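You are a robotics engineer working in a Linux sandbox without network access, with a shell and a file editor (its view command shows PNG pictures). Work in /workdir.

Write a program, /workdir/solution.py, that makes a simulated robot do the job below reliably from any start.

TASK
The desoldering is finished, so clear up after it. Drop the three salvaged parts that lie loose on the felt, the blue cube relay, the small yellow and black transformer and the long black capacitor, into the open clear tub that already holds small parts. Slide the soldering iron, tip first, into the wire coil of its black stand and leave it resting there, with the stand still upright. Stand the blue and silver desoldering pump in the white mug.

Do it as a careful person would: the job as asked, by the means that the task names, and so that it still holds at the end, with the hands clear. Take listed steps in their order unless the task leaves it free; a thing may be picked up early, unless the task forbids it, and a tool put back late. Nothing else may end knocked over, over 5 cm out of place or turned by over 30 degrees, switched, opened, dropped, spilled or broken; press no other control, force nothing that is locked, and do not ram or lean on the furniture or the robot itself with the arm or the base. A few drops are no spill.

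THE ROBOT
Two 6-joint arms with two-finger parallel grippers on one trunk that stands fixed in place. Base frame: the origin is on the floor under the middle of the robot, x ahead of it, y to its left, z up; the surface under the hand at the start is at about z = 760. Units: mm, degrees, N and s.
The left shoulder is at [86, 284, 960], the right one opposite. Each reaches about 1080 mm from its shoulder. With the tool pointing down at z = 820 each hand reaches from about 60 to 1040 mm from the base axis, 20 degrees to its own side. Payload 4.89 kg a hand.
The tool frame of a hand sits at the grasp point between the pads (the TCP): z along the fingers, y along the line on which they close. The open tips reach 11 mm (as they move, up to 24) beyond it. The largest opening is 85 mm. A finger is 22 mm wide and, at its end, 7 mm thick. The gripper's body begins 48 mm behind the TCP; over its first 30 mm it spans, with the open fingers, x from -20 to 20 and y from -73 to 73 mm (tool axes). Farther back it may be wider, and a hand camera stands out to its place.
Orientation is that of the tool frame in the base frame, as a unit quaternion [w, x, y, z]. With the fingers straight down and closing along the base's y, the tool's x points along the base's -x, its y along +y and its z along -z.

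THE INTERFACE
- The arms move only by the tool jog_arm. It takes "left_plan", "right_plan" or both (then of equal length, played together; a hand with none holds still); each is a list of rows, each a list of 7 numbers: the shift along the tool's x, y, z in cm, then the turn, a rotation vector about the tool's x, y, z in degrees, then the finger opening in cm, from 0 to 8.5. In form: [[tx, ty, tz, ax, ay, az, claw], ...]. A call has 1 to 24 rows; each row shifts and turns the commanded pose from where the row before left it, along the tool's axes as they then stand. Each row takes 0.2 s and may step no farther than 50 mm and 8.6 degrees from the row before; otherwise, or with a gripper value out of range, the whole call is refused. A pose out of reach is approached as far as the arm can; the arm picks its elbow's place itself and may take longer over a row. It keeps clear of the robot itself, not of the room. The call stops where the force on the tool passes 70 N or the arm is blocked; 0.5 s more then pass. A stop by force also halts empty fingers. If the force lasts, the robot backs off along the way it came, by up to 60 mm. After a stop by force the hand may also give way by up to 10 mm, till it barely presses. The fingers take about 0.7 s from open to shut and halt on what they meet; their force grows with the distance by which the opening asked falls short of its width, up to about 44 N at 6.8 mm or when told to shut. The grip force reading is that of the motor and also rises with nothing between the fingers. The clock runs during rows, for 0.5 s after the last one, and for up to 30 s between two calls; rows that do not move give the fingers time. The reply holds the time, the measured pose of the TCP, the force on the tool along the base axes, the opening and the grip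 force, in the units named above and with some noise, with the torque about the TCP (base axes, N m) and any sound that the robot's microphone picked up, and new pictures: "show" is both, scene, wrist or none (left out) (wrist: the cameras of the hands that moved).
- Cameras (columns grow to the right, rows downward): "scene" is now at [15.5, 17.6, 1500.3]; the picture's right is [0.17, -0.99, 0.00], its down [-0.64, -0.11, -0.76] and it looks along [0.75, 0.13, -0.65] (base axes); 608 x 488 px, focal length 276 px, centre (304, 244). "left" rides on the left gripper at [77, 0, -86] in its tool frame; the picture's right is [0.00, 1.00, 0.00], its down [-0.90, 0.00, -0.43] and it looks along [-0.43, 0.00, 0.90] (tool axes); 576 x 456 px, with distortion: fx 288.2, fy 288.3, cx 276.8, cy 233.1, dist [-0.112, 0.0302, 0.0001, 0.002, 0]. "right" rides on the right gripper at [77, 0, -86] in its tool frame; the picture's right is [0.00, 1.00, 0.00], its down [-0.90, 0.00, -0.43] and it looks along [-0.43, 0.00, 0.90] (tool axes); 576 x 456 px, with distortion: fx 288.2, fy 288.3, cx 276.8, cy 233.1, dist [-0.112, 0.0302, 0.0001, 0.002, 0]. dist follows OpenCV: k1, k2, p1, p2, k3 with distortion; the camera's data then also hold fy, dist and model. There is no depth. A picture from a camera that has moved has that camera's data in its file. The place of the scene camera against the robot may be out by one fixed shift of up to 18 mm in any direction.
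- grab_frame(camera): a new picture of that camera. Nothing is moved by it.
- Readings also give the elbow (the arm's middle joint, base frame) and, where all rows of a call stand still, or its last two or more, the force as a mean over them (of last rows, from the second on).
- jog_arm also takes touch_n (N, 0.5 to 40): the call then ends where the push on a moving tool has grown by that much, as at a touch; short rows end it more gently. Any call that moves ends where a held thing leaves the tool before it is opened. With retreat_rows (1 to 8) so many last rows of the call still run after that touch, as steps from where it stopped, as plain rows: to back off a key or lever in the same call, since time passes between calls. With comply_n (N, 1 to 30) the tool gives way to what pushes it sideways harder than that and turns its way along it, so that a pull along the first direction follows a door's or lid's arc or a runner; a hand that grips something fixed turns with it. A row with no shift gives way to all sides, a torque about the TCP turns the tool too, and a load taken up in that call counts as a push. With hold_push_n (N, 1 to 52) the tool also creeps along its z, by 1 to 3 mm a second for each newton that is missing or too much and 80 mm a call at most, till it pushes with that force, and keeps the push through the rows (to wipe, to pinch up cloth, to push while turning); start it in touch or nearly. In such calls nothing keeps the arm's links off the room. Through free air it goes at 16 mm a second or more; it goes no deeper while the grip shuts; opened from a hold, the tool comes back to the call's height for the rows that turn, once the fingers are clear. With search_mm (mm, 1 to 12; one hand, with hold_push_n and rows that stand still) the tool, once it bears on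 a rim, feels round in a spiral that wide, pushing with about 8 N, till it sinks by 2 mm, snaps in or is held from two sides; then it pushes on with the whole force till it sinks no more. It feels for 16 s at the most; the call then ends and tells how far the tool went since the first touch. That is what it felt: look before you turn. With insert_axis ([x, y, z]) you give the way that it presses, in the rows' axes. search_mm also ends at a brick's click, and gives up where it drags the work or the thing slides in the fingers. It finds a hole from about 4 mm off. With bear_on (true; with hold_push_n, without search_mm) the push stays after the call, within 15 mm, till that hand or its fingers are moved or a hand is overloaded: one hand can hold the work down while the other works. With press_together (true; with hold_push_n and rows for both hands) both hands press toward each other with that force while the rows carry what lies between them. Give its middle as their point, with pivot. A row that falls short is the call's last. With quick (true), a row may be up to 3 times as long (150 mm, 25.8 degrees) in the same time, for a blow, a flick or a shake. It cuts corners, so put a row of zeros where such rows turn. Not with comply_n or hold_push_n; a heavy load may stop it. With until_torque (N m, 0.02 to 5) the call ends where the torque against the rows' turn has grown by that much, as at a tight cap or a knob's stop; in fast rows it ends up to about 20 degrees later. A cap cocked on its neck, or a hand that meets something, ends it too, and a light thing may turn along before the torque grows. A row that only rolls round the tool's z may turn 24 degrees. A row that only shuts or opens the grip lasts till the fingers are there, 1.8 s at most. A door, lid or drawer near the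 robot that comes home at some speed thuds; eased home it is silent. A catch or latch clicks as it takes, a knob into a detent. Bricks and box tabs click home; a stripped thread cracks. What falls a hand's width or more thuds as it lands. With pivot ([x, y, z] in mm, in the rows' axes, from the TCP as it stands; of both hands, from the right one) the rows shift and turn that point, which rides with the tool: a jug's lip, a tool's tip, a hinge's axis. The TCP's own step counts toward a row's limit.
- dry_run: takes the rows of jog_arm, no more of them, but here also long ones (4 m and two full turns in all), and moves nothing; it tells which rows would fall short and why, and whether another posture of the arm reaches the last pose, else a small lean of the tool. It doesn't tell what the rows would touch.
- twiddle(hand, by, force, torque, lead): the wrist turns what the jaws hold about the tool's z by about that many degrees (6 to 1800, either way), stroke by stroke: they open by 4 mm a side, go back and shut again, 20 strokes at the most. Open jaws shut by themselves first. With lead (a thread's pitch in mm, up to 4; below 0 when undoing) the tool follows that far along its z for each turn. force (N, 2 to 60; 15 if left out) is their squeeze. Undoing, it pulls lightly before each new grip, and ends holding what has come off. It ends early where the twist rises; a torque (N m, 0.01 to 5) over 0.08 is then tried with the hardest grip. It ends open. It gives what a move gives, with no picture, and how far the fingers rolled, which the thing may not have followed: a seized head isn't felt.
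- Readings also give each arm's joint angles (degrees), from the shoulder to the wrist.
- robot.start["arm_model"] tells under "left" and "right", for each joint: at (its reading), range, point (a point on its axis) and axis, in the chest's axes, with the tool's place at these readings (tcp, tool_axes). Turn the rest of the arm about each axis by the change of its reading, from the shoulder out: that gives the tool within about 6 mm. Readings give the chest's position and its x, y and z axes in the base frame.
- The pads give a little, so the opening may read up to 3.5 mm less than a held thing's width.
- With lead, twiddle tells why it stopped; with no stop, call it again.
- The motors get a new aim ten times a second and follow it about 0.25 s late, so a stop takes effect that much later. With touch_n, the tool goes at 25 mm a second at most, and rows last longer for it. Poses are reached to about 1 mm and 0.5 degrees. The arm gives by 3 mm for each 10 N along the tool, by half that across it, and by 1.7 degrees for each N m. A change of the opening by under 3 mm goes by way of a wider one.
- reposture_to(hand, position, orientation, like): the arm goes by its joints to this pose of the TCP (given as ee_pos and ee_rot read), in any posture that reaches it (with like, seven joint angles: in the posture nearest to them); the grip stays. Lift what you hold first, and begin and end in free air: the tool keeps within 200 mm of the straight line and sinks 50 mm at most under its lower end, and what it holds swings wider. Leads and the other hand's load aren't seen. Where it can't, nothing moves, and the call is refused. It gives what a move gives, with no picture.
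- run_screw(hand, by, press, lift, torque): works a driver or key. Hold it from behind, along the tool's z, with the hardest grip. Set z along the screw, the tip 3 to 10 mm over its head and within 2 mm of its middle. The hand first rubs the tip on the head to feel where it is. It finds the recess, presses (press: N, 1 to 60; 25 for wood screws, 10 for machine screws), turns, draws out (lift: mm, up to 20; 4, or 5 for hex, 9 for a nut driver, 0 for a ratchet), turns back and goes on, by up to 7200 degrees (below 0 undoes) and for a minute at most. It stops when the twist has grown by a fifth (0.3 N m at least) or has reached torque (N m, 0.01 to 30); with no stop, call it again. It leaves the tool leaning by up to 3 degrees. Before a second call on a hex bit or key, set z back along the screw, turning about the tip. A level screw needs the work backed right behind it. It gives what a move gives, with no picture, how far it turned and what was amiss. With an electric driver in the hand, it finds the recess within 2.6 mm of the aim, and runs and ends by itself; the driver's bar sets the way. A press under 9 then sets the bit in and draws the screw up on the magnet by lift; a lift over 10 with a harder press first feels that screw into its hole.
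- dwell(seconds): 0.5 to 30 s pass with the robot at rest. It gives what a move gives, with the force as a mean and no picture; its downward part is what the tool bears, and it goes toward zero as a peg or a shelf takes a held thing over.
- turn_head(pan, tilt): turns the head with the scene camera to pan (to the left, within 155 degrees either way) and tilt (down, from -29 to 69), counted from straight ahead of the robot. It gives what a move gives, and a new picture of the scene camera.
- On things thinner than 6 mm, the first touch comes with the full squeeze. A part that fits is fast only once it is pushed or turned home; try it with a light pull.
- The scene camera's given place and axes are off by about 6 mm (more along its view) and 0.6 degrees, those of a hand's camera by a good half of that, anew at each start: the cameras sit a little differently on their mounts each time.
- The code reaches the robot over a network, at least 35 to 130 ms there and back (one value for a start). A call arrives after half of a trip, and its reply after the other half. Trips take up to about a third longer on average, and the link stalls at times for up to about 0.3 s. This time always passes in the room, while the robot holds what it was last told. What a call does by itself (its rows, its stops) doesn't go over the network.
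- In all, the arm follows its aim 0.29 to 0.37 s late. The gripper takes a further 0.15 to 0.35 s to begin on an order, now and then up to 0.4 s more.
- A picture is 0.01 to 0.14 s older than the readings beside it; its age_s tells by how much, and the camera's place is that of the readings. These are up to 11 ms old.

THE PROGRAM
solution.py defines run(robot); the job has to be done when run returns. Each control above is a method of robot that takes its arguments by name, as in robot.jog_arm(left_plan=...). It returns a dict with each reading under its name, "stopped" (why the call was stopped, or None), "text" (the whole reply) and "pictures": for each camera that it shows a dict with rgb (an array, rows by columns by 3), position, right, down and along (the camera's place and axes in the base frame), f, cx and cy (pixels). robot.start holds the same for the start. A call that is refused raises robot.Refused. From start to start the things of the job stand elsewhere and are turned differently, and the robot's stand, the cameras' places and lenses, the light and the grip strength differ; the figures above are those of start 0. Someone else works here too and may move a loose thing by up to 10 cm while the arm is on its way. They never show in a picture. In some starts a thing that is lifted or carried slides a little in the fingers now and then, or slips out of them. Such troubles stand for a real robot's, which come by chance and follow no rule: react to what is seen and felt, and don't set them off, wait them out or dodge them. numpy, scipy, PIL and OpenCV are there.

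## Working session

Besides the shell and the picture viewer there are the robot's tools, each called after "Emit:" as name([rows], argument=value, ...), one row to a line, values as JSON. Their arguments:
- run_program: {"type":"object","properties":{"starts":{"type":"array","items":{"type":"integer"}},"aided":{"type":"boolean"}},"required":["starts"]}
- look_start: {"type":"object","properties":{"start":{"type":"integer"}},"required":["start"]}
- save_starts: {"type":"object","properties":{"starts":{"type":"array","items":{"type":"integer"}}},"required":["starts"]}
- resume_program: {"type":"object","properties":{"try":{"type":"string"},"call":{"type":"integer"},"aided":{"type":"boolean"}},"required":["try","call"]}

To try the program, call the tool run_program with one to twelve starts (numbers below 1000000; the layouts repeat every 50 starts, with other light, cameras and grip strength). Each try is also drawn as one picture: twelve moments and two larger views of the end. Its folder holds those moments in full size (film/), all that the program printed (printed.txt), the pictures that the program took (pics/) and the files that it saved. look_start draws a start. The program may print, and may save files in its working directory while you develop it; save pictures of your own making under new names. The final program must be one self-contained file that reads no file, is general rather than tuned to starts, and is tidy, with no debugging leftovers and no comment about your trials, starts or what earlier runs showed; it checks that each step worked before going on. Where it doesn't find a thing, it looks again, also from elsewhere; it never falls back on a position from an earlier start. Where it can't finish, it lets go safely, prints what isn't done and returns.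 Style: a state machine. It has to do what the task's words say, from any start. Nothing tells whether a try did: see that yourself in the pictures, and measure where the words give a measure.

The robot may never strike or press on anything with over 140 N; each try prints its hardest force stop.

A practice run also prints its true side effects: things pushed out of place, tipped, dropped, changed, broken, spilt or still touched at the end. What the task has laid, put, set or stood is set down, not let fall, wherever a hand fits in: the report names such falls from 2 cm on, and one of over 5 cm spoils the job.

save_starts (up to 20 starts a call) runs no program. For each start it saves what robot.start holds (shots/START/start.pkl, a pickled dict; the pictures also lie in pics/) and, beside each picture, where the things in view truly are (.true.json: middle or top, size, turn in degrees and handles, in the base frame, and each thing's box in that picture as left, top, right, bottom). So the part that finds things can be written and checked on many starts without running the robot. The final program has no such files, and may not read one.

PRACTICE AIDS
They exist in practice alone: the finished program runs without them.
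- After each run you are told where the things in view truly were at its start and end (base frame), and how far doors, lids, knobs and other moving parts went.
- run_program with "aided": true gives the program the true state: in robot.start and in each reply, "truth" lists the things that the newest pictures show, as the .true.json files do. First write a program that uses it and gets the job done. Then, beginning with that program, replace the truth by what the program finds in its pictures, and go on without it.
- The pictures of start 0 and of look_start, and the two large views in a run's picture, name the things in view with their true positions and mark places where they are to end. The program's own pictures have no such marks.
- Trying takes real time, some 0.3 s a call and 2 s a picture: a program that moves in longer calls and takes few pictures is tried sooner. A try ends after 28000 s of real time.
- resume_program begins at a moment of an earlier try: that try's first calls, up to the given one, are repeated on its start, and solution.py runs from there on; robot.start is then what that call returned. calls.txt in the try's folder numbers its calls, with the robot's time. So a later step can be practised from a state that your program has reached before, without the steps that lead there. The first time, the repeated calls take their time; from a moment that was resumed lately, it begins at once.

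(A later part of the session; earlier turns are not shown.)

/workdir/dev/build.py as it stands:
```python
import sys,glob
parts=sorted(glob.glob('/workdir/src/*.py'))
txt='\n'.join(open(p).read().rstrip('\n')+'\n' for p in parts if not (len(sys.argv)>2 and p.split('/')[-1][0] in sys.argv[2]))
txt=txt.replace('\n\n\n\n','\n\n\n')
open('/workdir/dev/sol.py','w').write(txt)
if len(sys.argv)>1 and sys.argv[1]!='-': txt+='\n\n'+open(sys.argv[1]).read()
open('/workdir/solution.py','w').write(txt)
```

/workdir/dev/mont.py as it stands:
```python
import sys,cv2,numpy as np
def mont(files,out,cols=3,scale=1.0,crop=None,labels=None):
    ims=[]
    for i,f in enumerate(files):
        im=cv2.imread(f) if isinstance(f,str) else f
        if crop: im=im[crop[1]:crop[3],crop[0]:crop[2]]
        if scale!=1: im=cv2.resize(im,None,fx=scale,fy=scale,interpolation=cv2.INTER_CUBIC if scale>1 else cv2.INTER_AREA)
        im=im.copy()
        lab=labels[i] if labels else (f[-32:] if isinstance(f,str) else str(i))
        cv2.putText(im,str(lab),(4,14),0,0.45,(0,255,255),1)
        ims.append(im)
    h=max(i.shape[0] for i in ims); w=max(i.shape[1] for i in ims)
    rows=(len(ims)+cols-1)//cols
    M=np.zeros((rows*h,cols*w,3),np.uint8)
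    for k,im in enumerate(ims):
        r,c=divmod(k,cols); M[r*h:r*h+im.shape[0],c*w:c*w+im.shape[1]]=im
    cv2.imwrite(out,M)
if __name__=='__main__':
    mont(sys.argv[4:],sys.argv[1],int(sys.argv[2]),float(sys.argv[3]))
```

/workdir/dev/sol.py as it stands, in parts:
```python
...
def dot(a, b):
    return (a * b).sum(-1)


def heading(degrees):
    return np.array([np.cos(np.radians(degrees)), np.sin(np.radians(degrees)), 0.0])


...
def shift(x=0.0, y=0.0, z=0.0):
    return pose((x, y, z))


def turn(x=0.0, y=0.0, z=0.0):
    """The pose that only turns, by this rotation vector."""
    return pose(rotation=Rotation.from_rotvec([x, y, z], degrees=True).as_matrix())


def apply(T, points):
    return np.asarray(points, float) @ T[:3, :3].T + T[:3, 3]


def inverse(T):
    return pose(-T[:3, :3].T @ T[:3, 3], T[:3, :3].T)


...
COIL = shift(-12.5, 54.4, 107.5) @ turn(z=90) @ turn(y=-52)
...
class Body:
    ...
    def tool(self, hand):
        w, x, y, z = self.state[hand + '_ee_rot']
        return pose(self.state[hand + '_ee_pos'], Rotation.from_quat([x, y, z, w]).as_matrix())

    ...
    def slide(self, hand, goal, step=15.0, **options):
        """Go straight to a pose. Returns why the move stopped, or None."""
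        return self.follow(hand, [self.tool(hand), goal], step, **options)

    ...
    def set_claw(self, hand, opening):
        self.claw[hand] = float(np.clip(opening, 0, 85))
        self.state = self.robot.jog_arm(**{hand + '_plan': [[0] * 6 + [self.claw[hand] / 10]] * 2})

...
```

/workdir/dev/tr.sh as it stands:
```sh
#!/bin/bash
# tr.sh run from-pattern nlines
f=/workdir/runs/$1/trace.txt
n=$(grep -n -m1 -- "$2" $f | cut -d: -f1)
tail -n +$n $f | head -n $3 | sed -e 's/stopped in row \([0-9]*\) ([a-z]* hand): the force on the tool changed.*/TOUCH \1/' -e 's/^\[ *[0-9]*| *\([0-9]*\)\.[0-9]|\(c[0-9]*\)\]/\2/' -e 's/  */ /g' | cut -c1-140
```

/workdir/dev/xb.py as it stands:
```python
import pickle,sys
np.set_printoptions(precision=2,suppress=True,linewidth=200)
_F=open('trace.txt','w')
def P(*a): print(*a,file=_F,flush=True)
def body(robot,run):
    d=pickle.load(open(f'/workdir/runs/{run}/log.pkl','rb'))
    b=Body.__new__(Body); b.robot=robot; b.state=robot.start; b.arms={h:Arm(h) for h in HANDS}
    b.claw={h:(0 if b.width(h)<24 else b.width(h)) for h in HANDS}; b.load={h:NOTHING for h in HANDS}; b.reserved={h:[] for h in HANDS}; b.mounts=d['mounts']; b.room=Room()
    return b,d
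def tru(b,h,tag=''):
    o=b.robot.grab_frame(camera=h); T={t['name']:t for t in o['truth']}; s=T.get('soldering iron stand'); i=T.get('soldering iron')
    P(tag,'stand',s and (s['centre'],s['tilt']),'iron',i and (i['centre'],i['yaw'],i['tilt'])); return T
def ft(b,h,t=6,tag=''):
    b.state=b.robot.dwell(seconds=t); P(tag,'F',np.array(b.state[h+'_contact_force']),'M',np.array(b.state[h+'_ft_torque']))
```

View /workdir/view/a.png

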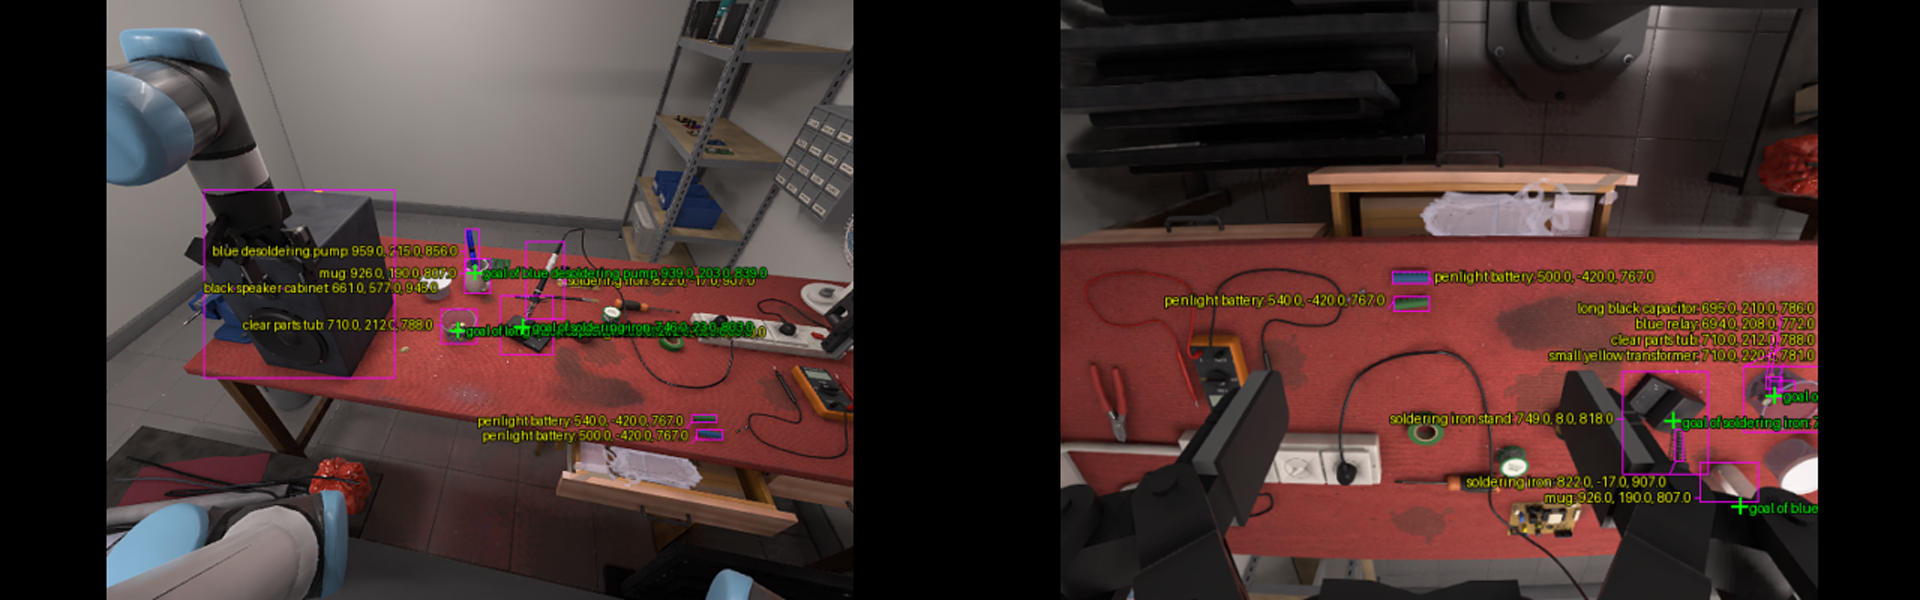

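```bash
cd /workdir; tail -n 25 dev/x1.py; echo ------; tail -n 30 dev/x2.py; for r in 008_start0 009_start0 010_start0 011_start0 012_start0 016_start0; do echo == $r; ls runs/$r | tr '\n' ' '; tail -n 14 runs/$r/trace.txt 2>/dev/null| cut -c1-170; done
```

```text
import pickle
np.set_printoptions(precision=2,suppress=True,linewidth=200)
def run(robot):
    b=Body.__new__(Body); b.robot=robot; b.state=robot.start; b.claw=dict(left=0,right=0)
    d=pickle.load(open('/workdir/runs/005_start0/log.pkl','rb')); b.mounts=d['mounts']
    f=open('trace.txt','w'); print([l for l in robot.start['text'].split('\n') if not l.startswith(('left_','right_','chest','head'))],file=f)
    b.slide('left',shift(0,40,60)@b.tool('left'))
    I=b.tool('right')@d['log'][-1]['hold']; M=I@shift(70)
    def rep(tag):
        r=robot.grab_frame(camera='right'); t={t['name']:t for t in r['truth']}
        print(tag,np.linalg.norm(np.array(t['soldering iron']['centre'])-t['iron stand coil']['top']),t['soldering iron']['yaw'],t['soldering iron stand'],b.state['right_contact_force'],file=f)
    rep('now')
    b.slide('right',shift(*M[:3,3])@turn(z=-3)@shift(*-M[:3,3])@b.tool('right'),4); rep('turned')
    a=(b.tool('right')@d['log'][-1]['hold'])[:3,0]
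    for k in range(3):
        st=b.slide('right',shift(*-8*a)@b.tool('right'),1,touch_n=4); rep(bool(st))
------
import pickle
def run(robot):
    b=Body(robot); out=[]; V=[]
    def go(h,T,**k): return b.follow(h,list(between(b.tool(h),T,10,2)),36,**k)
    b.set_claw('left',32)
    go('left',shift(450,250,1100)@downward(180)); go('left',shift(600,250,1100)@downward(180))
    go('right',shift(600,-200,1150)@downward(90,45)); V.append((b.look('right'),b.joints('left'),b.tool('left')))
    go('right',shift(620,-100,1200)@downward(90,62)); V.append((b.look('right'),b.joints('left'),b.tool('left')))
    go('left',shift(600,250,1000)@downward(120)); V.append((b.look('right'),b.joints('left'),b.tool('left')))
    go('right',shift(600,-300,1150)@downward(90,0))
    for yaw in (90,135,180,225,270):
        for D in (45,75,100,130,170):
            R=downward(yaw); B=np.vstack([hand_balls(32),finger_balls(32)]); B=moved(shift(0,0,1130-D)@R,B)
            dz=np.maximum(B[:,2]-1130,0); ok=dz<B[:,3]; ext=(B[ok,1]+np.sqrt(B[ok,3]**2-dz[ok]**2)).max()
            go('left',shift(640,300,b.tool('left')[2,3])@b.tool('left')@shift(*(0,0,0))*0+pose((640,300,b.tool('left')[2,3]),b.tool('left')[:3,:3]))
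            go('left',shift(640,300,1130-D)@R); go('left',shift(640,min(452-ext-30,380),1130-D)@R)
            s=b.slide('left',shift(640,452-ext+16,1130-D)@R,3,touch_n=3)
            out.append(f'{yaw}/{D}: model {ext:.0f} real {452-b.tool("left")[1,3]:.0f}'+('' if s else ' (no touch)'))
    go('left',pose((640,300,b.tool('left')[2,3]),b.tool('left')[:3,:3]))
    open('trace.txt','w').write('\n'.join(out))
    pickle.dump([(dict(v.__dict__),q,T) for v,q,T in V],open('v.pkl','wb'))
== 008_start0
calls.txt film film.png pics printed.txt solution.py trace.txt pad from 29 to 51 width 8.0
pad from 39 to 61 width 13.2
pad from 43 to 65 width 13.1
pad from 47 to 69 width 19.5
pad from 51 to 73 width 19.6
pad from 55 to 77 width 19.6
pad from 59 to 81 width 19.4
pad from 63 to 85 width 19.7
pad from 69 to 91 width 21.9
pad from 93 to 115 width 21.9
pad from 101 to 123 width 18.4
pad from 111 to 133 width 18.5
pad from 121 to 143 width 18.4
pad from 144 to 166 width 18.2
== 009_start0
calls.txt film film.png ims.pkl pics printed.txt solution.py trace.txt == 010_start0
calls.txt film film.png ims.pkl pics printed.txt solution.py trace.txt  [  0.01   0.     1.     1.4 ]
 [  0.     0.     0.     1.  ]]
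0 -2.5 [ 3.59 -0.71 -2.48] -> [-0.54  0.32 -2.07] [-0.14 -0.85  0.34] True
0 -2.5 [ 3.6  -0.17 -2.98] -> [-0.25 -0.31 -1.95] [ 1.01 -0.09  1.3 ] True
0.7 -2.5 [ 2.65  0.46 -2.75] -> [-0.61  1.12 -2.46] [ 0.2   0.36 -0.75] True
-0.7 -2.5 [ 2.41 -0.75 -3.57] -> [-0.41 -1.43 -2.08] [ 1.31  0.05 -0.22] True
0 -3.2 [ 2.12  0.23 -2.88] -> [-0.84  0.14 -2.98] [ 0.46 -0.13 -0.43] True
0 -1.8 [ 2.52  0.63 -2.74] -> [-0.82 -0.31 -1.55] [ 0.11 -0.18 -0.31] True
0.7 -1.8 [ 3.32  0.77 -2.46] -> [-0.7   0.72 -2.36] [ 1.16  0.72 -0.34] True
-0.7 -1.8 [ 2.7  -0.22 -2.15] -> [-0.7  -1.25 -1.06] [1.76 0.18 0.35] True
0.7 -3.2 [ 2.54  0.46 -3.41] -> [-0.99  1.17 -3.44] [-0.35 -0.49  0.12] True
-0.7 -3.2 [ 2.59 -0.53 -3.15] -> [-0.71 -0.49 -2.99] [-0.95 -0.18 -0.57] True
1.4 -2.3 [ 2.11  0.99 -2.54] -> [-1.02  1.52 -2.1 ] [ 0.54 -1.03 -0.37] True
-1.4 -2.3 [ 2.21 -0.98 -2.02] -> [-0.88 -1.16 -2.28] [0.85 0.85 0.21] True
== 011_start0
calls.txt film film.png pics printed.txt solution.py trace.txt left_width: 0.0
left_grip_force: 35.7
left_joint angles: [6.3, 50.2, 0.0, 74.2, 121.8, 54.7, 85.6]
left_elbow: [381.7, 375.8, 1230.9]
right_ee_pos: [808.6, -19.2, 933.1]
right_ee_rot: [0.2, 0.232, 0.951, -0.039]
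right_contact_force: [4.7, -3.6, 5.2]
right_mean force: [3.44, -1.74, 5.93]
right_ft_torque: [0.07, -0.17, 0.14]
right_width: 18.3
right_grip_force: 44.0
right_joint angles: [24.0, 47.7, 0.0, 60.0, 123.7, 107.5, 49.0]
right_elbow: [343.4, -285.9, 1245.8]
right joints allow a turn  [-6.36 -9.85  0.67]
== 012_start0
calls.txt film film.png pics printed.txt solution.py trace.txt ['time_s: 286.2', "right joints allow a turn about the tool's z of: [120.0, -220.0]", 'the right tool went since the first touch: [-2.9, 0.9, -1.6]']
now 131.88252348207476 -29.0 {'name': 'soldering iron stand', 'centre': [746.0, 15.0, 818.0], 'size': [135.0, 105.0, 117.0], 'yaw': -119.0, 'tilt': 0, 'foot_top_z': [760.
turned 131.96211577570284 -31.0 {'name': 'soldering iron stand', 'centre': [746.0, 16.0, 818.0], 'size': [135.0, 105.0, 117.0], 'yaw': -120.0, 'tilt': 0, 'foot_top_z': [7
True 131.96211577570284 -32.0 {'name': 'soldering iron stand', 'centre': [746.0, 16.0, 818.0], 'size': [135.0, 105.0, 117.0], 'yaw': -120.0, 'tilt': 0, 'foot_top_z': [760
True 131.96211577570284 -32.0 {'name': 'soldering iron stand', 'centre': [746.0, 16.0, 818.0], 'size': [135.0, 105.0, 117.0], 'yaw': -120.0, 'tilt': 0, 'foot_top_z': [760
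True 131.96211577570284 -31.0 {'name': 'soldering iron stand', 'centre': [746.0, 16.0, 818.0], 'size': [135.0, 105.0, 117.0], 'yaw': -120.0, 'tilt': 0, 'foot_top_z': [760
== 016_start0
calls.txt film film.png pics printed.txt solution.py trace.txt v.pkl 180/75: model 71 real 65
180/100: model 71 real 66
180/130: model 71 real 66
180/170: model 71 real 66
225/45: model 38 real 47
225/75: model 56 real 54
225/100: model 56 real 54
225/130: model 56 real 55
225/170: model 56 real 54
270/45: model 20 real 16
270/75: model 27 real 19
270/100: model 39 real 52
270/130: model 41 real 54
270/170: model 42 real 52
```

```bash
cd /workdir; grep -n "" runs/017_start2/calls.txt | sed -n '100,135p' | cut -c1-110; dev/tr.sh 017_start2 "APPROACH iron" 45
python - <<'E'
s=open('/workdir/dev/xb.py').read()
s=s[:s.index('def ft(')]+'''def ft(b,h,t=6,tag=''):
    b.state=b.robot.dwell(seconds=t); F=np.array(b.state.get(h+'_mean force',[9,9,9])); P(tag,'F',np.array(b.state[h+'_contact_force']),'mean',F,'M',np.array(b.state[h+'_ft_torque'])); return F
'''
open('/workdir/dev/xb.py','w').write(s)
E
cat > dev/x.sh <<'E'
#!/bin/bash
# x.sh file : build experiment
cd /workdir; cat dev/xb.py $1 > dev/_x.py; python dev/build.py dev/_x.py
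E
chmod +x dev/x.sh
cat > dev/x4.py <<'E'
def run(robot):
    b,d=body(robot,'017_start2'); h='right'
    for t in (2,2,10,10,30,30): ft(b,h,t,f'seat{t}')
    P(b.state['text'])
    P(b.tool(h))
    robot.grab_frame(camera='scene')
    I=b.tool(h)@[l for l in d['log'] if l['hold'] is not None and l['call']<=126][-1]['hold']
    P(I)
    b.slide(h,shift(*12*I[:3,0])@b.tool(h),4)
    for t in (10,30,30): ft(b,h,t,f'back{t}')
    tru(b,'left')
E
dev/x.sh dev/x4.py
```

```text
100:100 268.5 s jog_arm
101:101 268.6 s grab_frame
102:102 271.2 s jog_arm
103:103 273.0 s jog_arm
104:104 273.1 s grab_frame
105:105 275.5 s jog_arm
106:106 275.6 s grab_frame
107:107 276.8 s jog_arm
108:108 278.6 s jog_arm
109:109 281.0 s jog_arm
110:110 286.2 s jog_arm
111:111 287.6 s jog_arm
112:112 292.3 s jog_arm
113:113 296.9 s jog_arm
114:114 298.9 s jog_arm
115:115 299.0 s grab_frame
116:116 299.3 s grab_frame
117:117 302.7 s jog_arm
118:118 302.8 s grab_frame
119:119 303.0 s grab_frame
120:120 306.1 s jog_arm
121:121 309.7 s jog_arm
122:122 309.8 s grab_frame
123:123 310.0 s grab_frame
124:124 312.9 s jog_arm
125:125 314.0 s jog_arm
126:126 316.8 s jog_arm
127:127 318.3 s jog_arm
128:128 320.5 s jog_arm
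129:129 320.6 s grab_frame
130:130 320.8 s grab_frame
131:131 326.8 s jog_arm
132:132 331.9 s jog_arm
133:133 334.7 s jog_arm
134:134 336.5 s jog_arm
135:135 338.1 s jog_arm
c97 APPROACH iron
c97 best_grip right [ 434.7 -180.3 787.5] yaw 89 pitch 42 roll 0
c101 track iron 0.83 err [0. 0.5 0.3 0.2] tilt 1
c101 best_grip right [ 434.7 -180.6 787.5] yaw 89 pitch 42 roll 0
c102 GRASP iron
c104 track iron 0.57 err [-0.5 0.9 0.3 0.2] tilt 1
c105 jog right [ 433.3 -179.6 787.8] F [ 1.2 -0.3 -0.1] w 40.2 
c106 track iron 0.45 err [-0.6 -0. 0.3 -0.1] tilt 1
c108 set_claw right 0 -> 18.5
c109 CARRY iron
c111 carry seat [773.9 -65.7 938.9] z [ 1.5 -0.7 -9.9]
c111 ALIGN iron
c114 gaze left True [-167.7 -114.5 172.2]
c116 fit_free iron 0.43 moved [3.3 2.6] elev 50 err [ 1. 0.9 -1.1 0.4] tilt 51
c116 measure_hold 0.43 tip [ 99.4 0.4 108. ] axis [ 0.2 -39.9]
c116 track stand 0.86 err [-0. -0.1 -0.5] tilt 0
c119 fit_free iron 0.45 moved [0.4 0.1] elev 52 err [ 1.6 0.4 -0.9 1. ] tilt 53
c119 measure_hold 0.45 tip [ 99.1 0.3 108.4] axis [ 0.2 -40. ]
c119 track stand 0.86 err [ 0.8 0.3 -1.1] tilt 0
c120 LOWER iron
c121 jog right [783.3 -74.1 960.3] F [-0.9 -0.6 -0.5] w 18.5 
c123 fit_free iron 0.39 moved [7.1 3. ] elev 50 err [1.3 1.2 0.7 4.4] tilt 53
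c123 measure_hold 0.39 tip [101.9 -3.7 103.2] axis [ 2.6 -38.2]
c123 track stand 0.84 err [ 0.7 -0.1 -0.5] tilt 0
c125 jog right [777.4 -72.1 949.9] F [-1.3 -0.3 0.4] w 18.5 
c126 jog right [770.5 -68.9 939.2] F [ 0.1 -0.3 1.5] w 18.5 TOUCH 11
c126 RELEASE iron
c128 VERIFY iron
c130 track stand 0.26 err [-8.3 14. -1.1] tilt 62
c130 find stand 0.33 [ 730.3 -56.6 -123.8] err [-11.3 10.2 -1.8] tilt 62
c130 fit_free iron 0.20 moved [16.7 8.2] elev 59 err [-47.7 41. 111.7 10.1] tilt 7
c130 resting False
c135 gaze right True [-94. -43.1 320.2]
c136 track stand 0.19 err [-19.1 14.5 -4.5] tilt 62
c136 find stand 0.34 [734.1 -45.9 104.4] err [ -7.4 21. -133.6] tilt 62
c136 fit_free iron 0.01 moved [22.8 15.2] elev 52 err [-203. 63.2 109.4 -153.4] tilt 7
c136 resting False
c137 gaze right True [ -70.2 -154.5 290.1]
c138 track stand 0.32 err [ -9.9 29.6 -126.9] tilt 62
c138 find stand 0.13 [ 711. -44.6 -135.3] err [-30.5 22.3 -13.3] tilt 62
c138 resting False
c142 gaze right True [-63.9 235.6 233.4]
c143 track stand 0.34 err [ -14.9 6.9 -141.3] tilt 62
c143 find stand 0.37 [735.7 -56.3 14.4] err [ -5.9 10.5 136.4] tilt 62
c143 fit_free iron 0.01 moved [12.8 6.1] elev 42 err [-148.5 161.2 96.7 141.4] tilt 7
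```

Emit:
resume_program(try="017_start2", call=126, aided=true)

```text
start 2: the program ran to its end; ended at 476 s after 12 calls; force stops 0; side effects: iron is still touched; picture: runs/019_start2/film.png
truly, at the start (base frame, mm): small yellow transformer middle [570.0, 180.0, 768.0], turned -90.0 degrees; clear parts tub middle [675.0, 311.0, 788.0], turned -131.0 degrees; blue relay middle [702.0, 114.0, 767.0], turned -38.0 degrees; long black capacitor middle [470.0, 170.0, 766.0], turned -90.0 degrees; soldering iron middle [435.0, -155.0, 771.0], turned -91.0 degrees; iron stand coil top [696.0, -27.0, 803.0], turned -117.0 degrees; blue desoldering pump middle [529.0, 71.0, 770.0], turned -1.0 degrees; mug middle [819.0, 135.0, 807.0], turned -60.0 degrees; soldering iron stand middle [699.0, -42.0, 818.0], turned -117.0 degrees; black speaker cabinet middle [611.0, 527.0, 945.0], turned -90.0 degrees; soldering iron heat dial middle [434.0, -212.0, 780.0], turned to 150.0 degrees (shut 0.0, open 250.0); brass wool middle [715.0, -200.0, 781.0], slid to -0.0 (shut 0.0, open 14.0); rosin lump middle [568.0, 300.0, 764.0], turned -90.0 degrees; brass wool tip cleaner middle [715.0, -200.0, 775.0], turned -90.0 degrees; soldering iron cord middle [571.0, -338.0, 766.0]; desoldering pump release button middle [524.0, 71.0, 784.0], slid to -0.0 (shut 0.0, open 3.0)
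truly, at the end (base frame, mm): small yellow transformer middle [660.0, 323.0, 770.0], turned 92.0 degrees; clear parts tub middle [675.0, 311.0, 788.0], turned -131.0 degrees; blue relay middle [690.0, 322.0, 774.0], turned 172.0 degrees; long black capacitor middle [676.0, 329.0, 773.0], turned 58.0 degrees; soldering iron middle [778.0, -74.0, 917.0], turned -32.0 degrees; iron stand coil top [696.0, -27.0, 803.0], turned -117.0 degrees; blue desoldering pump middle [529.0, 71.0, 770.0], turned -1.0 degrees; mug middle [819.0, 135.0, 807.0], turned -60.0 degrees; soldering iron stand middle [700.0, -42.0, 818.0], turned -117.0 degrees; soldering iron heat dial middle [800.0, -89.0, 968.0], turned to 150.0 degrees (shut 0.0, open 250.0); tweezers leg middle [852.0, -37.0, 764.0], turned to -0.0 degrees (shut 0.0, open 5.0); steel tweezers middle [858.0, -45.0, 764.0], turned -90.0 degrees; solder slug middle [604.0, 6.0, 761.0], turned -10.0 degrees; solder slug middle [580.0, 5.0, 761.0], turned -2.0 degrees; brass wool middle [715.0, -200.0, 781.0], slid to -0.0 (shut 0.0, open 14.0); brass wool tip cleaner middle [715.0, -200.0, 775.0], turned -90.0 degrees
truly, parts that move: soldering iron heat dial turns from 0 (shut) to 250 (open) degrees: 150 at the start, 150 to 150 on the way, 150 at the end; brass wool slides from 0 (shut) to 14 (open) mm: -0 at the start, -0 to -0 on the way, -0 at the end; desoldering pump release button slides from 0 (shut) to 3 (open) mm: -0 at the start, -0 to -0 on the way, -0 at the end; tweezers leg turns from 0 (shut) to 5 (open) degrees: -0 at the start, -0 to -0 on the way, -0 at the end
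```

```bash
cd /workdir; cat runs/019_start2/trace.txt | cut -c1-200; ls runs/019_start2/pics; cd dev; python -c "
from mont import *
import glob
mont(sorted(glob.glob('../runs/019_start2/pics/*.png'))[-2:],'../view/a.png',2,1.5)"
```

```text
seat2 F [-0.3  0.   0.2] mean [-0.16 -0.36  0.52] M [-0.02  0.19  0.02]
seat2 F [-0.6 -0.7  1.1] mean [-0.48 -0.41  0.34] M [0.01 0.13 0.05]
seat10 F [-0.3  0.   1. ] mean [-0.25 -0.46  0.3 ] M [0.05 0.12 0.01]
seat10 F [-0.6 -0.7  0.8] mean [-0.13 -0.4   0.12] M [-0.05  0.07  0.04]
seat30 F [ 1.  -0.1 -0.6] mean [-0.03 -0.38 -0.08] M [ 0.02  0.03 -0.02]
seat30 F [ 0.6 -0.1 -0.3] mean [ 0.05 -0.25 -0.31] M [0.   0.06 0.01]
time_s: 402.6
left_ee_pos: [601.1, -106.2, 938.4]
left_ee_rot: [-0.253, 0.862, -0.077, 0.433]
left_contact_force: [-0.1, 0.8, -0.4]
left_mean force: [0.02, 0.04, 0.0]
left_ft_torque: [-0.01, 0.01, 0.01]
left_width: 85.0
left_grip_force: 0.0
left_joint angles: [49.4, 44.8, 0.0, 84.0, 153.8, 146.8, -154.5]
left_elbow: [247.8, 186.6, 1260.1]
right_ee_pos: [773.8, -72.6, 939.7]
right_ee_rot: [0.124, 0.252, 0.96, -0.011]
right_contact_force: [0.6, -0.1, -0.3]
right_mean force: [0.05, -0.25, -0.31]
right_ft_torque: [0.0, 0.06, 0.01]
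right_width: 18.3
right_grip_force: 23.8
right_joint angles: [19.0, 40.1, 0.0, 69.3, 120.7, 99.0, 47.6]
right_elbow: [318.6, -323.8, 1285.4]
chest position: [0.0, -0.1, 959.8]
chest axes: [[1.0, 0.0, 0.0], [0.0, 1.0, 0.0], [0.0, 0.0, 1.0]]
head pan, tilt: [4.8, 48.6]
[[ -0.84   0.49   0.23 773.8 ]
 [  0.48   0.87  -0.08 -72.6 ]
 [ -0.24   0.04  -0.97 939.7 ]
 [  0.     0.     0.     1.  ]]
[[  0.5    0.48  -0.72 715.65]
 [ -0.31   0.87   0.37 -33.7 ]
 [  0.81   0.04   0.59 810.58]
 [  0.     0.     0.     1.  ]]
back10 F [-1.4 -0.1 -0.6] mean [-0.22 -0.06 -0.74] M [0.01 0.04 0.01]
back30 F [-0.3  0.5 -0.9] mean [-0.19 -0.13 -0.81] M [-0.01  0.02 -0.01]
back30 F [-0.6 -0.5 -1. ] mean [-0.11 -0.08 -0.9 ] M [-0.03  0.05  0.02]
 stand ([700.0, -42.0, 818.0], 0) iron ([778.0, -74.0, 917.0], -32.0, 52)
167_scene.json
167_scene.png
174_left.json
174_left.png
```

View /workdir/view/a.png

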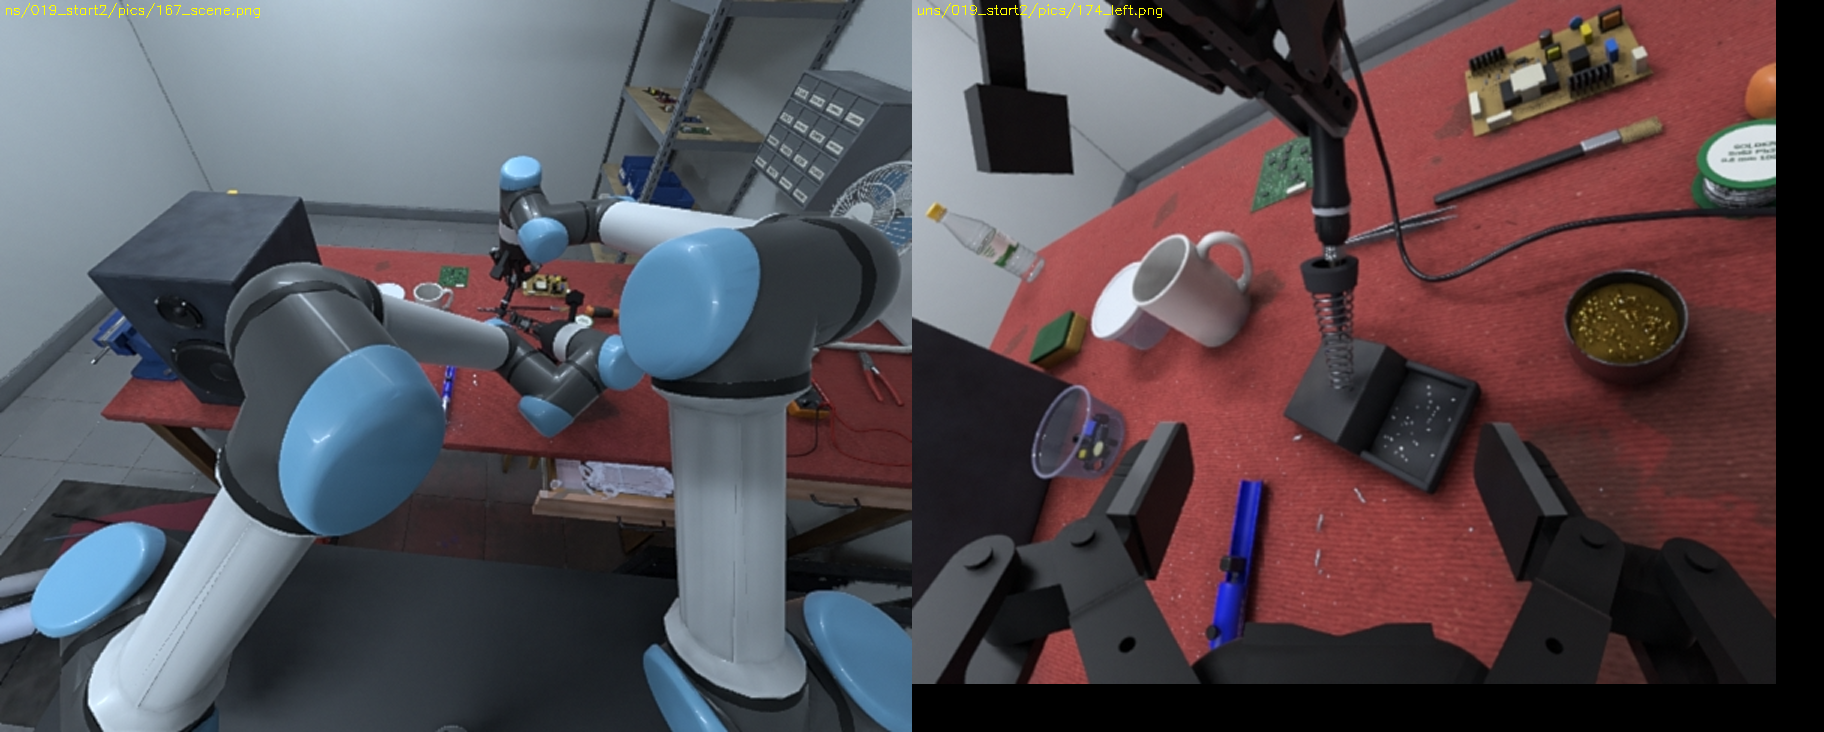

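```bash
cd /workdir
cat >> dev/xb.py <<'E'
def wrench(b,h,n=20,t=1.0):
    F=[];M=[]
    for _ in range(n):
        b.state=b.robot.dwell(seconds=t); F.append(b.state[h+'_mean force']); M.append(b.state[h+'_ft_torque'])
    return np.mean(F,0),np.mean(M,0)
E
cat > dev/x4.py <<'E'
def run(robot):
    b,d=body(robot,'017_start2'); h='right'
    S=shift(*(np.array([700,-42,760.])-13.5*heading(-27)))@turn(z=-117); C=S@COIL
    edge=apply(S,(0,39,0)); ax=-S[:3,0]; back=S[:3,1]
    def rep(tag):
        F,M=wrench(b,h,16); m=dot(M+np.cross((b.tool(h)[:3,3]-edge)/1000,F),ax)
        P(tag,'F(back,side,up)',np.array([dot(F,back),dot(F,ax),F[2]]),'M',round(dot(M,ax),3),'about edge',round(m,3)); tru(b,'left','   ')
    b.slide(h,shift(*1.0*C[:3,0])@b.tool(h),4)
    rep('start')
    T0=b.tool(h); piv=C@shift(-40)
    for a in (2,4,6,8,10):
        b.slide(h,piv@turn(y=a)@inverse(piv)@T0,4); rep(a)
    b.set_claw(h,24); tru(b,'left','open')
E
dev/x.sh dev/x4.py
```

```text
(no output)
```

Emit:
resume_program(try="017_start2", call=126, aided=true)

```text
start 2: the program ran to its end; ended at 479 s after 110 calls; force stops 0; side effects: none; picture: runs/020_start2/film.png
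truly, at the start (base frame, mm): small yellow transformer middle [570.0, 180.0, 768.0], turned -90.0 degrees; clear parts tub middle [675.0, 311.0, 788.0], turned -131.0 degrees; blue relay middle [702.0, 114.0, 767.0], turned -38.0 degrees; long black capacitor middle [470.0, 170.0, 766.0], turned -90.0 degrees; soldering iron middle [435.0, -155.0, 771.0], turned -91.0 degrees; iron stand coil top [696.0, -27.0, 803.0], turned -117.0 degrees; blue desoldering pump middle [529.0, 71.0, 770.0], turned -1.0 degrees; mug middle [819.0, 135.0, 807.0], turned -60.0 degrees; soldering iron stand middle [699.0, -42.0, 818.0], turned -117.0 degrees; black speaker cabinet middle [611.0, 527.0, 945.0], turned -90.0 degrees; soldering iron heat dial middle [434.0, -212.0, 780.0], turned to 150.0 degrees (shut 0.0, open 250.0); brass wool middle [715.0, -200.0, 781.0], slid to -0.0 (shut 0.0, open 14.0); rosin lump middle [568.0, 300.0, 764.0], turned -90.0 degrees; brass wool tip cleaner middle [715.0, -200.0, 775.0], turned -90.0 degrees; soldering iron cord middle [571.0, -338.0, 766.0]; desoldering pump release button middle [524.0, 71.0, 784.0], slid to -0.0 (shut 0.0, open 3.0)
truly, at the end (base frame, mm): small yellow transformer middle [660.0, 323.0, 770.0], turned 92.0 degrees; clear parts tub middle [675.0, 311.0, 788.0], turned -131.0 degrees; blue relay middle [690.0, 322.0, 774.0], turned 172.0 degrees; long black capacitor middle [676.0, 329.0, 773.0], turned 58.0 degrees; soldering iron middle [777.0, -72.0, 902.0], turned -30.0 degrees; iron stand coil top [694.0, -27.0, 803.0], turned -118.0 degrees; blue desoldering pump middle [529.0, 71.0, 770.0], turned -1.0 degrees; mug middle [819.0, 135.0, 807.0], turned -60.0 degrees; soldering iron stand middle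 [698.0, -42.0, 818.0], turned -118.0 degrees; soldering iron heat dial middle [815.0, -83.0, 944.0], turned to 150.0 degrees (shut 0.0, open 250.0); tweezers leg middle [852.0, -37.0, 764.0], turned to -0.0 degrees (shut 0.0, open 5.0); steel tweezers middle [858.0, -45.0, 764.0], turned -90.0 degrees; brass wool middle [715.0, -200.0, 781.0], slid to -0.0 (shut 0.0, open 14.0); solder slug middle [604.0, 6.0, 761.0], turned -10.0 degrees; solder slug middle [580.0, 5.0, 761.0], turned -2.0 degrees; black flux brush middle [881.0, -172.0, 764.0], turned -87.0 degrees
truly, parts that move: soldering iron heat dial turns from 0 (shut) to 250 (open) degrees: 150 at the start, 150 to 150 on the way, 150 at the end; brass wool slides from 0 (shut) to 14 (open) mm: -0 at the start, -0 to -0 on the way, -0 at the end; desoldering pump release button slides from 0 (shut) to 3 (open) mm: -0 at the start, -0 to -0 on the way, -0 at the end; tweezers leg turns from 0 (shut) to 5 (open) degrees: -0 at the start, -0 to -0 on the way, -0 at the end
```

```bash
cd /workdir; cat runs/020_start2/trace.txt | cut -c1-200
```

```text
start F(back,side,up) [-0.56 -0.17 -0.33] M 0.115 about edge 0.032
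    stand ([700.0, -42.0, 818.0], 0) iron ([772.0, -70.0, 909.0], -32.0, 52)
2 F(back,side,up) [-0.27  0.07 -0.72] M 0.058 about edge 0.052
    stand ([700.0, -42.0, 818.0], 0) iron ([773.0, -71.0, 907.0], -32.0, 50)
4 F(back,side,up) [-0.44  0.36  1.02] M 0.135 about edge -0.006
    stand ([701.0, -43.0, 819.0], 1) iron ([776.0, -72.0, 905.0], -32.0, 48)
6 F(back,side,up) [-0.03  0.36  2.78] M 0.179 about edge -0.01
    stand ([701.0, -44.0, 819.0], 1) iron ([778.0, -74.0, 904.0], -32.0, 46)
8 F(back,side,up) [1.8  0.22 5.94] M 0.084 about edge -0.017
    stand ([701.0, -44.0, 819.0], 2) iron ([780.0, -74.0, 902.0], -31.0, 43)
10 F(back,side,up) [3.98 0.05 8.6 ] M -0.027 about edge 0.01
    stand ([701.0, -44.0, 820.0], 4) iron ([783.0, -76.0, 899.0], -31.0, 41)
open stand ([698.0, -42.0, 818.0], 0) iron ([777.0, -72.0, 902.0], -30.0, 74)
```

```bash
cd /workdir
cat > dev/x4.py <<'E'
def run(robot):
    b,d=body(robot,'017_start2'); h='right'
    S=shift(*(np.array([700,-42,760.])-13.5*heading(-27)))@turn(z=-117); C=S@COIL; R=C[:3,:3]
    hold=[l for l in d['log'] if l['hold'] is not None and l['call']<=119][-1]['hold']
    def at(): return apply(inverse(C)@b.tool(h)@hold,(68,0,0))
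    def go(v): b.slide(h,shift(*R@np.array(v,float))@b.tool(h),2)
    def f(t=4):
        b.state=b.robot.dwell(seconds=t); return np.array(b.state[h+'_mean force'])@R
    P('seat',at(),np.degrees(np.arcsin((inverse(C)@b.tool(h)@hold)[1:3,0])))
    go((3,0,0)); F0=f(15); P('free',at(),F0)
    for axis in (1,2,1):
        ends=[]
        for sgn in (1,-1):
            for k in range(18):
                go(np.eye(3)[axis]*sgn*0.5); F=f()-F0
                if -sgn*F[axis]>0.3: break
            ends.append(at()[axis]); P('end',axis,sgn,at(),F)
            go(np.eye(3)[axis]*-sgn*2)
        go(np.eye(3)[axis]*(np.mean(ends)-at()[axis])); P('mid',at(),f()-F0)
    for k in range(30):
        go((-0.6,0,0)); F=f(2)-F0; P('in',at(),F)
        if F[0]>7: break
    tru(b,'left','pushed')
E
dev/x.sh dev/x4.py
```

```text
(no output)
```

Emit:
resume_program(try="017_start2", call=126, aided=true)

```text
start 2: the program ran to its end; ended at 524 s after 83 calls; force stops 0; side effects: iron is still touched; picture: runs/021_start2/film.png
truly, at the start (base frame, mm): small yellow transformer middle [570.0, 180.0, 768.0], turned -90.0 degrees; clear parts tub middle [675.0, 311.0, 788.0], turned -131.0 degrees; blue relay middle [702.0, 114.0, 767.0], turned -38.0 degrees; long black capacitor middle [470.0, 170.0, 766.0], turned -90.0 degrees; soldering iron middle [435.0, -155.0, 771.0], turned -91.0 degrees; iron stand coil top [696.0, -27.0, 803.0], turned -117.0 degrees; blue desoldering pump middle [529.0, 71.0, 770.0], turned -1.0 degrees; mug middle [819.0, 135.0, 807.0], turned -60.0 degrees; soldering iron stand middle [699.0, -42.0, 818.0], turned -117.0 degrees; black speaker cabinet middle [611.0, 527.0, 945.0], turned -90.0 degrees; soldering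 iron heat dial middle [434.0, -212.0, 780.0], turned to 150.0 degrees (shut 0.0, open 250.0); brass wool middle [715.0, -200.0, 781.0], slid to -0.0 (shut 0.0, open 14.0); rosin lump middle [568.0, 300.0, 764.0], turned -90.0 degrees; brass wool tip cleaner middle [715.0, -200.0, 775.0], turned -90.0 degrees; soldering iron cord middle [571.0, -338.0, 766.0]; desoldering pump release button middle [524.0, 71.0, 784.0], slid to -0.0 (shut 0.0, open 3.0)
truly, at the end (base frame, mm): small yellow transformer middle [660.0, 323.0, 770.0], turned 92.0 degrees; clear parts tub middle [675.0, 311.0, 788.0], turned -131.0 degrees; blue relay middle [690.0, 322.0, 774.0], turned 172.0 degrees; long black capacitor middle [676.0, 329.0, 773.0], turned 58.0 degrees; soldering iron middle [770.0, -71.0, 908.0], turned -32.0 degrees; iron stand coil top [696.0, -28.0, 803.0], turned -118.0 degrees; blue desoldering pump middle [529.0, 71.0, 770.0], turned -1.0 degrees; mug middle [819.0, 135.0, 807.0], turned -60.0 degrees; soldering iron stand middle [699.0, -43.0, 818.0], turned -118.0 degrees; soldering iron heat dial middle [793.0, -86.0, 959.0], turned to 150.0 degrees (shut 0.0, open 250.0); tweezers leg middle [852.0, -37.0, 764.0], turned to -0.0 degrees (shut 0.0, open 5.0); steel tweezers middle [858.0, -45.0, 764.0], turned -90.0 degrees; solder slug middle [604.0, 6.0, 761.0], turned -10.0 degrees; brass wool middle [715.0, -200.0, 781.0], slid to -0.0 (shut 0.0, open 14.0); solder slug middle [580.0, 5.0, 761.0], turned -2.0 degrees; brass wool tip cleaner middle [715.0, -200.0, 775.0], turned -90.0 degrees
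truly, parts that move: soldering iron heat dial turns from 0 (shut) to 250 (open) degrees: 150 at the start, 150 to 150 on the way, 150 at the end; brass wool slides from 0 (shut) to 14 (open) mm: -0 at the start, -0 to -0 on the way, -0 at the end; desoldering pump release button slides from 0 (shut) to 3 (open) mm: -0 at the start, -0 to -0 on the way, -0 at the end; tweezers leg turns from 0 (shut) to 5 (open) degrees: -0 at the start, -0 to -0 on the way, -0 at the end
```

```bash
cd /workdir; cat runs/021_start2/trace.txt | cut -c1-200
```

```text
seat [ 4.15 -1.63 -7.53] [-2.7   1.79]
free [ 6.44 -1.88 -8.3 ] [-0.58  0.1   0.58]
end 1 1 [ 6.76 -1.32 -8.59] [-0.06 -0.61 -0.31]
end 1 -1 [ 7.41 -4.35 -7.35] [-0.21  0.31 -0.86]
mid [ 7.63 -2.02 -7.29] [-0.16 -0.15 -1.24]
end 2 1 [ 6.8  -2.61 -7.04] [-0.19 -0.14 -1.07]
end 2 -1 [  6.83  -2.91 -11.46] [0.47 0.09 0.41]
mid [ 6.69 -3.4  -9.34] [-0.18 -0.12 -1.05]
end 1 1 [ 7.53 -0.39 -9.01] [-0.19 -0.62 -0.78]
end 1 -1 [ 6.14 -4.93 -9.14] [-0.17  0.35 -0.93]
mid [ 6.58 -2.31 -9.71] [-0.27 -0.28 -1.19]
in [ 6.68 -2.59 -9.97] [-0.06 -0.18 -1.14]
in [ 5.42 -2.38 -9.82] [ 0.76 -0.06 -1.02]
in [ 5.09 -3.05 -9.23] [ 2.31  0.13 -1.3 ]
in [ 5.04 -2.69 -9.17] [ 3.97 -1.15 -0.74]
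in [ 4.8  -2.89 -9.12] [ 4.41  0.02 -1.07]
in [ 4.57 -2.82 -9.09] [ 5.06 -0.44  0.31]
in [ 4.45 -2.85 -9.15] [ 6.21 -0.62 -0.63]
in [ 4.35 -3.05 -9.15] [ 5.95  0.06 -0.6 ]
in [ 3.99 -2.99 -8.88] [ 6.34 -0.88 -0.54]
in [ 3.92 -3.1  -9.09] [7.32 0.02 0.35]
pushed stand ([699.0, -43.0, 818.0], 0) iron ([770.0, -71.0, 908.0], -32.0, 52)
```

```bash
cd /workdir
python - <<'E'
import sys; sys.path.insert(0,'dev'); from ed import *
sub('/workdir/dev/x4.py',("go((3,0,0)); F0=f(15); P('free',at(),F0)","go((3,0,2)); F0=np.array([-0.75,-0.03,-0.52]); P('free',at(),f(10)-F0)"),("for axis in (1,2,1):","for axis in (2,1,2):"))
E
dev/x.sh dev/x4.py
```

```text
(no output)
```

Emit:
resume_program(try="017_start2", call=126, aided=true)

```text
start 2: the program ran to its end; ended at 629 s after 123 calls; force stops 0; side effects: iron is still touched; picture: runs/022_start2/film.png
truly, at the start (base frame, mm): small yellow transformer middle [570.0, 180.0, 768.0], turned -90.0 degrees; clear parts tub middle [675.0, 311.0, 788.0], turned -131.0 degrees; blue relay middle [702.0, 114.0, 767.0], turned -38.0 degrees; long black capacitor middle [470.0, 170.0, 766.0], turned -90.0 degrees; soldering iron middle [435.0, -155.0, 771.0], turned -91.0 degrees; iron stand coil top [696.0, -27.0, 803.0], turned -117.0 degrees; blue desoldering pump middle [529.0, 71.0, 770.0], turned -1.0 degrees; mug middle [819.0, 135.0, 807.0], turned -60.0 degrees; soldering iron stand middle [699.0, -42.0, 818.0], turned -117.0 degrees; black speaker cabinet middle [611.0, 527.0, 945.0], turned -90.0 degrees; soldering iron heat dial middle [434.0, -212.0, 780.0], turned to 150.0 degrees (shut 0.0, open 250.0); brass wool middle [715.0, -200.0, 781.0], slid to -0.0 (shut 0.0, open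 14.0); rosin lump middle [568.0, 300.0, 764.0], turned -90.0 degrees; brass wool tip cleaner middle [715.0, -200.0, 775.0], turned -90.0 degrees; soldering iron cord middle [571.0, -338.0, 766.0]; desoldering pump release button middle [524.0, 71.0, 784.0], slid to -0.0 (shut 0.0, open 3.0)
truly, at the end (base frame, mm): small yellow transformer middle [660.0, 323.0, 770.0], turned 92.0 degrees; clear parts tub middle [675.0, 311.0, 788.0], turned -131.0 degrees; blue relay middle [690.0, 322.0, 774.0], turned 172.0 degrees; long black capacitor middle [676.0, 329.0, 773.0], turned 58.0 degrees; soldering iron middle [767.0, -67.0, 911.0], turned -32.0 degrees; iron stand coil top [694.0, -26.0, 803.0], turned -117.0 degrees; blue desoldering pump middle [529.0, 71.0, 770.0], turned -1.0 degrees; mug middle [819.0, 135.0, 807.0], turned -60.0 degrees; soldering iron stand middle [698.0, -41.0, 818.0], turned -117.0 degrees; soldering iron heat dial middle [789.0, -81.0, 962.0], turned to 150.0 degrees (shut 0.0, open 250.0); tweezers leg middle [852.0, -37.0, 764.0], turned to -0.0 degrees (shut 0.0, open 5.0); steel tweezers middle [858.0, -45.0, 764.0], turned -90.0 degrees; solder slug middle [604.0, 6.0, 761.0], turned -10.0 degrees; solder slug middle [580.0, 5.0, 761.0], turned -2.0 degrees; brass wool middle [715.0, -200.0, 781.0], slid to -0.0 (shut 0.0, open 14.0); brass wool tip cleaner middle [715.0, -200.0, 775.0], turned -90.0 degrees
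truly, parts that move: soldering iron heat dial turns from 0 (shut) to 250 (open) degrees: 150 at the start, 150 to 150 on the way, 150 at the end; brass wool slides from 0 (shut) to 14 (open) mm: -0 at the start, -0 to -0 on the way, -0 at the end; desoldering pump release button slides from 0 (shut) to 3 (open) mm: -0 at the start, -0 to -0 on the way, -0 at the end; tweezers leg turns from 0 (shut) to 5 (open) degrees: -0 at the start, -0 to -0 on the way, -0 at the end
```

```bash
cd /workdir; cat runs/022_start2/trace.txt | cut -c1-200
```

```text
seat [ 4.15 -1.63 -7.53] [-2.7   1.79]
free [ 6.45 -1.63 -7.24] [ 0.08 -0.1   0.03]
end 2 1 [ 7.71 -1.31 -2.12] [ 0.09  0.11 -0.87]
end 2 -1 [ 7.68 -2.16 -7.86] [ 0.01 -0.08  0.38]
mid [ 6.2  -2.09 -4.32] [ 0.06 -0.12  0.11]
end 1 1 [ 6.9   1.11 -4.02] [ 0.33 -0.97 -0.28]
end 1 -1 [ 6.69 -3.81 -4.76] [-0.13  0.61 -0.29]
mid [ 6.21 -1.6  -4.99] [ 0.04 -0.15  0.02]
end 2 1 [ 7.05 -2.03 -2.25] [-0.06  0.16 -0.65]
end 2 -1 [ 7.02 -1.1  -8.1 ] [ 0.13 -0.46  0.81]
mid [ 7.14 -0.7  -4.54] [-0.07 -0.06  0.06]
in [ 6.14 -0.62 -4.41] [ 0.05 -0.18 -0.13]
in [ 5.78 -0.71 -4.75] [-0.02 -0.03  0.16]
in [ 5.78 -0.71 -4.75] [ 0.05 -0.29 -0.11]
in [ 4.65 -0.4  -4.44] [-0.08 -0.19 -0.16]
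in [ 4.65 -0.4  -4.44] [-0.12 -0.12  0.23]
in [ 3.87 -0.94 -4.26] [0.76 0.06 0.2 ]
in [ 3.87 -0.94 -4.26] [ 0.84 -0.11 -0.04]
in [ 3.55 -0.95 -3.85] [ 4.06 -0.45  0.19]
in [ 3.09 -0.69 -3.29] [ 4.78 -0.57  0.16]
in [ 3.06 -0.81 -3.44] [6.05 0.3  0.71]
in [ 2.3  -0.78 -3.2 ] [ 8.12 -0.95  1.14]
pushed stand ([698.0, -41.0, 818.0], 0) iron ([767.0, -67.0, 911.0], -32.0, 52)
```

```bash
cd /workdir
cat >> dev/xb.py <<'E'
def tru(b,h,tag=''):
    o=b.robot.grab_frame(camera=h); T={t['name']:t for t in o['truth']}; s=T.get('soldering iron stand'); i=T.get('soldering iron')
    P(tag,'stand',s and (s['centre'],s['tilt']),'iron',i and (i['centre'],i['yaw'],i['tilt'],i['foot_top_z'])); return T
E
cat > dev/x4.py <<'E'
def run(robot):
    b,d=body(robot,'017_start2'); h='right'
    S=shift(*(np.array([700,-42,760.])-13.5*heading(-27)))@turn(z=-117); C=S@COIL; R=C[:3,:3]
    edge=apply(S,(0,39,0)); ax=-S[:3,0]; back=S[:3,1]
    def rep(tag,n=8):
        F,M=wrench(b,h,n); m=dot(M+np.cross((b.tool(h)[:3,3]-edge)/1000,F),ax)
        P(tag,'F(coil)',F@R,'M',round(dot(M,ax),3),'about edge',round(m,3)); tru(b,'left','   ')
    C=C@shift(4,-1.6,-7.2)   # nut on the bottom, in this replay's numbers
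    b.slide(h,shift(*R@(1,0,1.5))@b.tool(h),4)
    rep('start',25)
    T0=b.tool(h)
    for a in (2,4,5,6,7,8,9):
        b.slide(h,C@turn(y=a)@inverse(C)@T0,4); rep(a)
    b.set_claw(h,26); T=tru(b,'left','open')
    P('bias',wrench(b,h,25))
    if T['soldering iron stand']['tilt']>5: return
    E=S@shift(0,39,0)
    for a in (3,5,7,9):
        b.set_claw(h,0); T1=b.tool(h); b.slide(h,E@turn(x=-a)@inverse(E)@T1,4); rep(f'tilt{a}',12)
        b.set_claw(h,26); T=tru(b,'left','open'); 
        if T['soldering iron stand']['tilt']>15: return
        b.slide(h,T1,4)
E
dev/x.sh dev/x4.py
```

```text
(no output)
```

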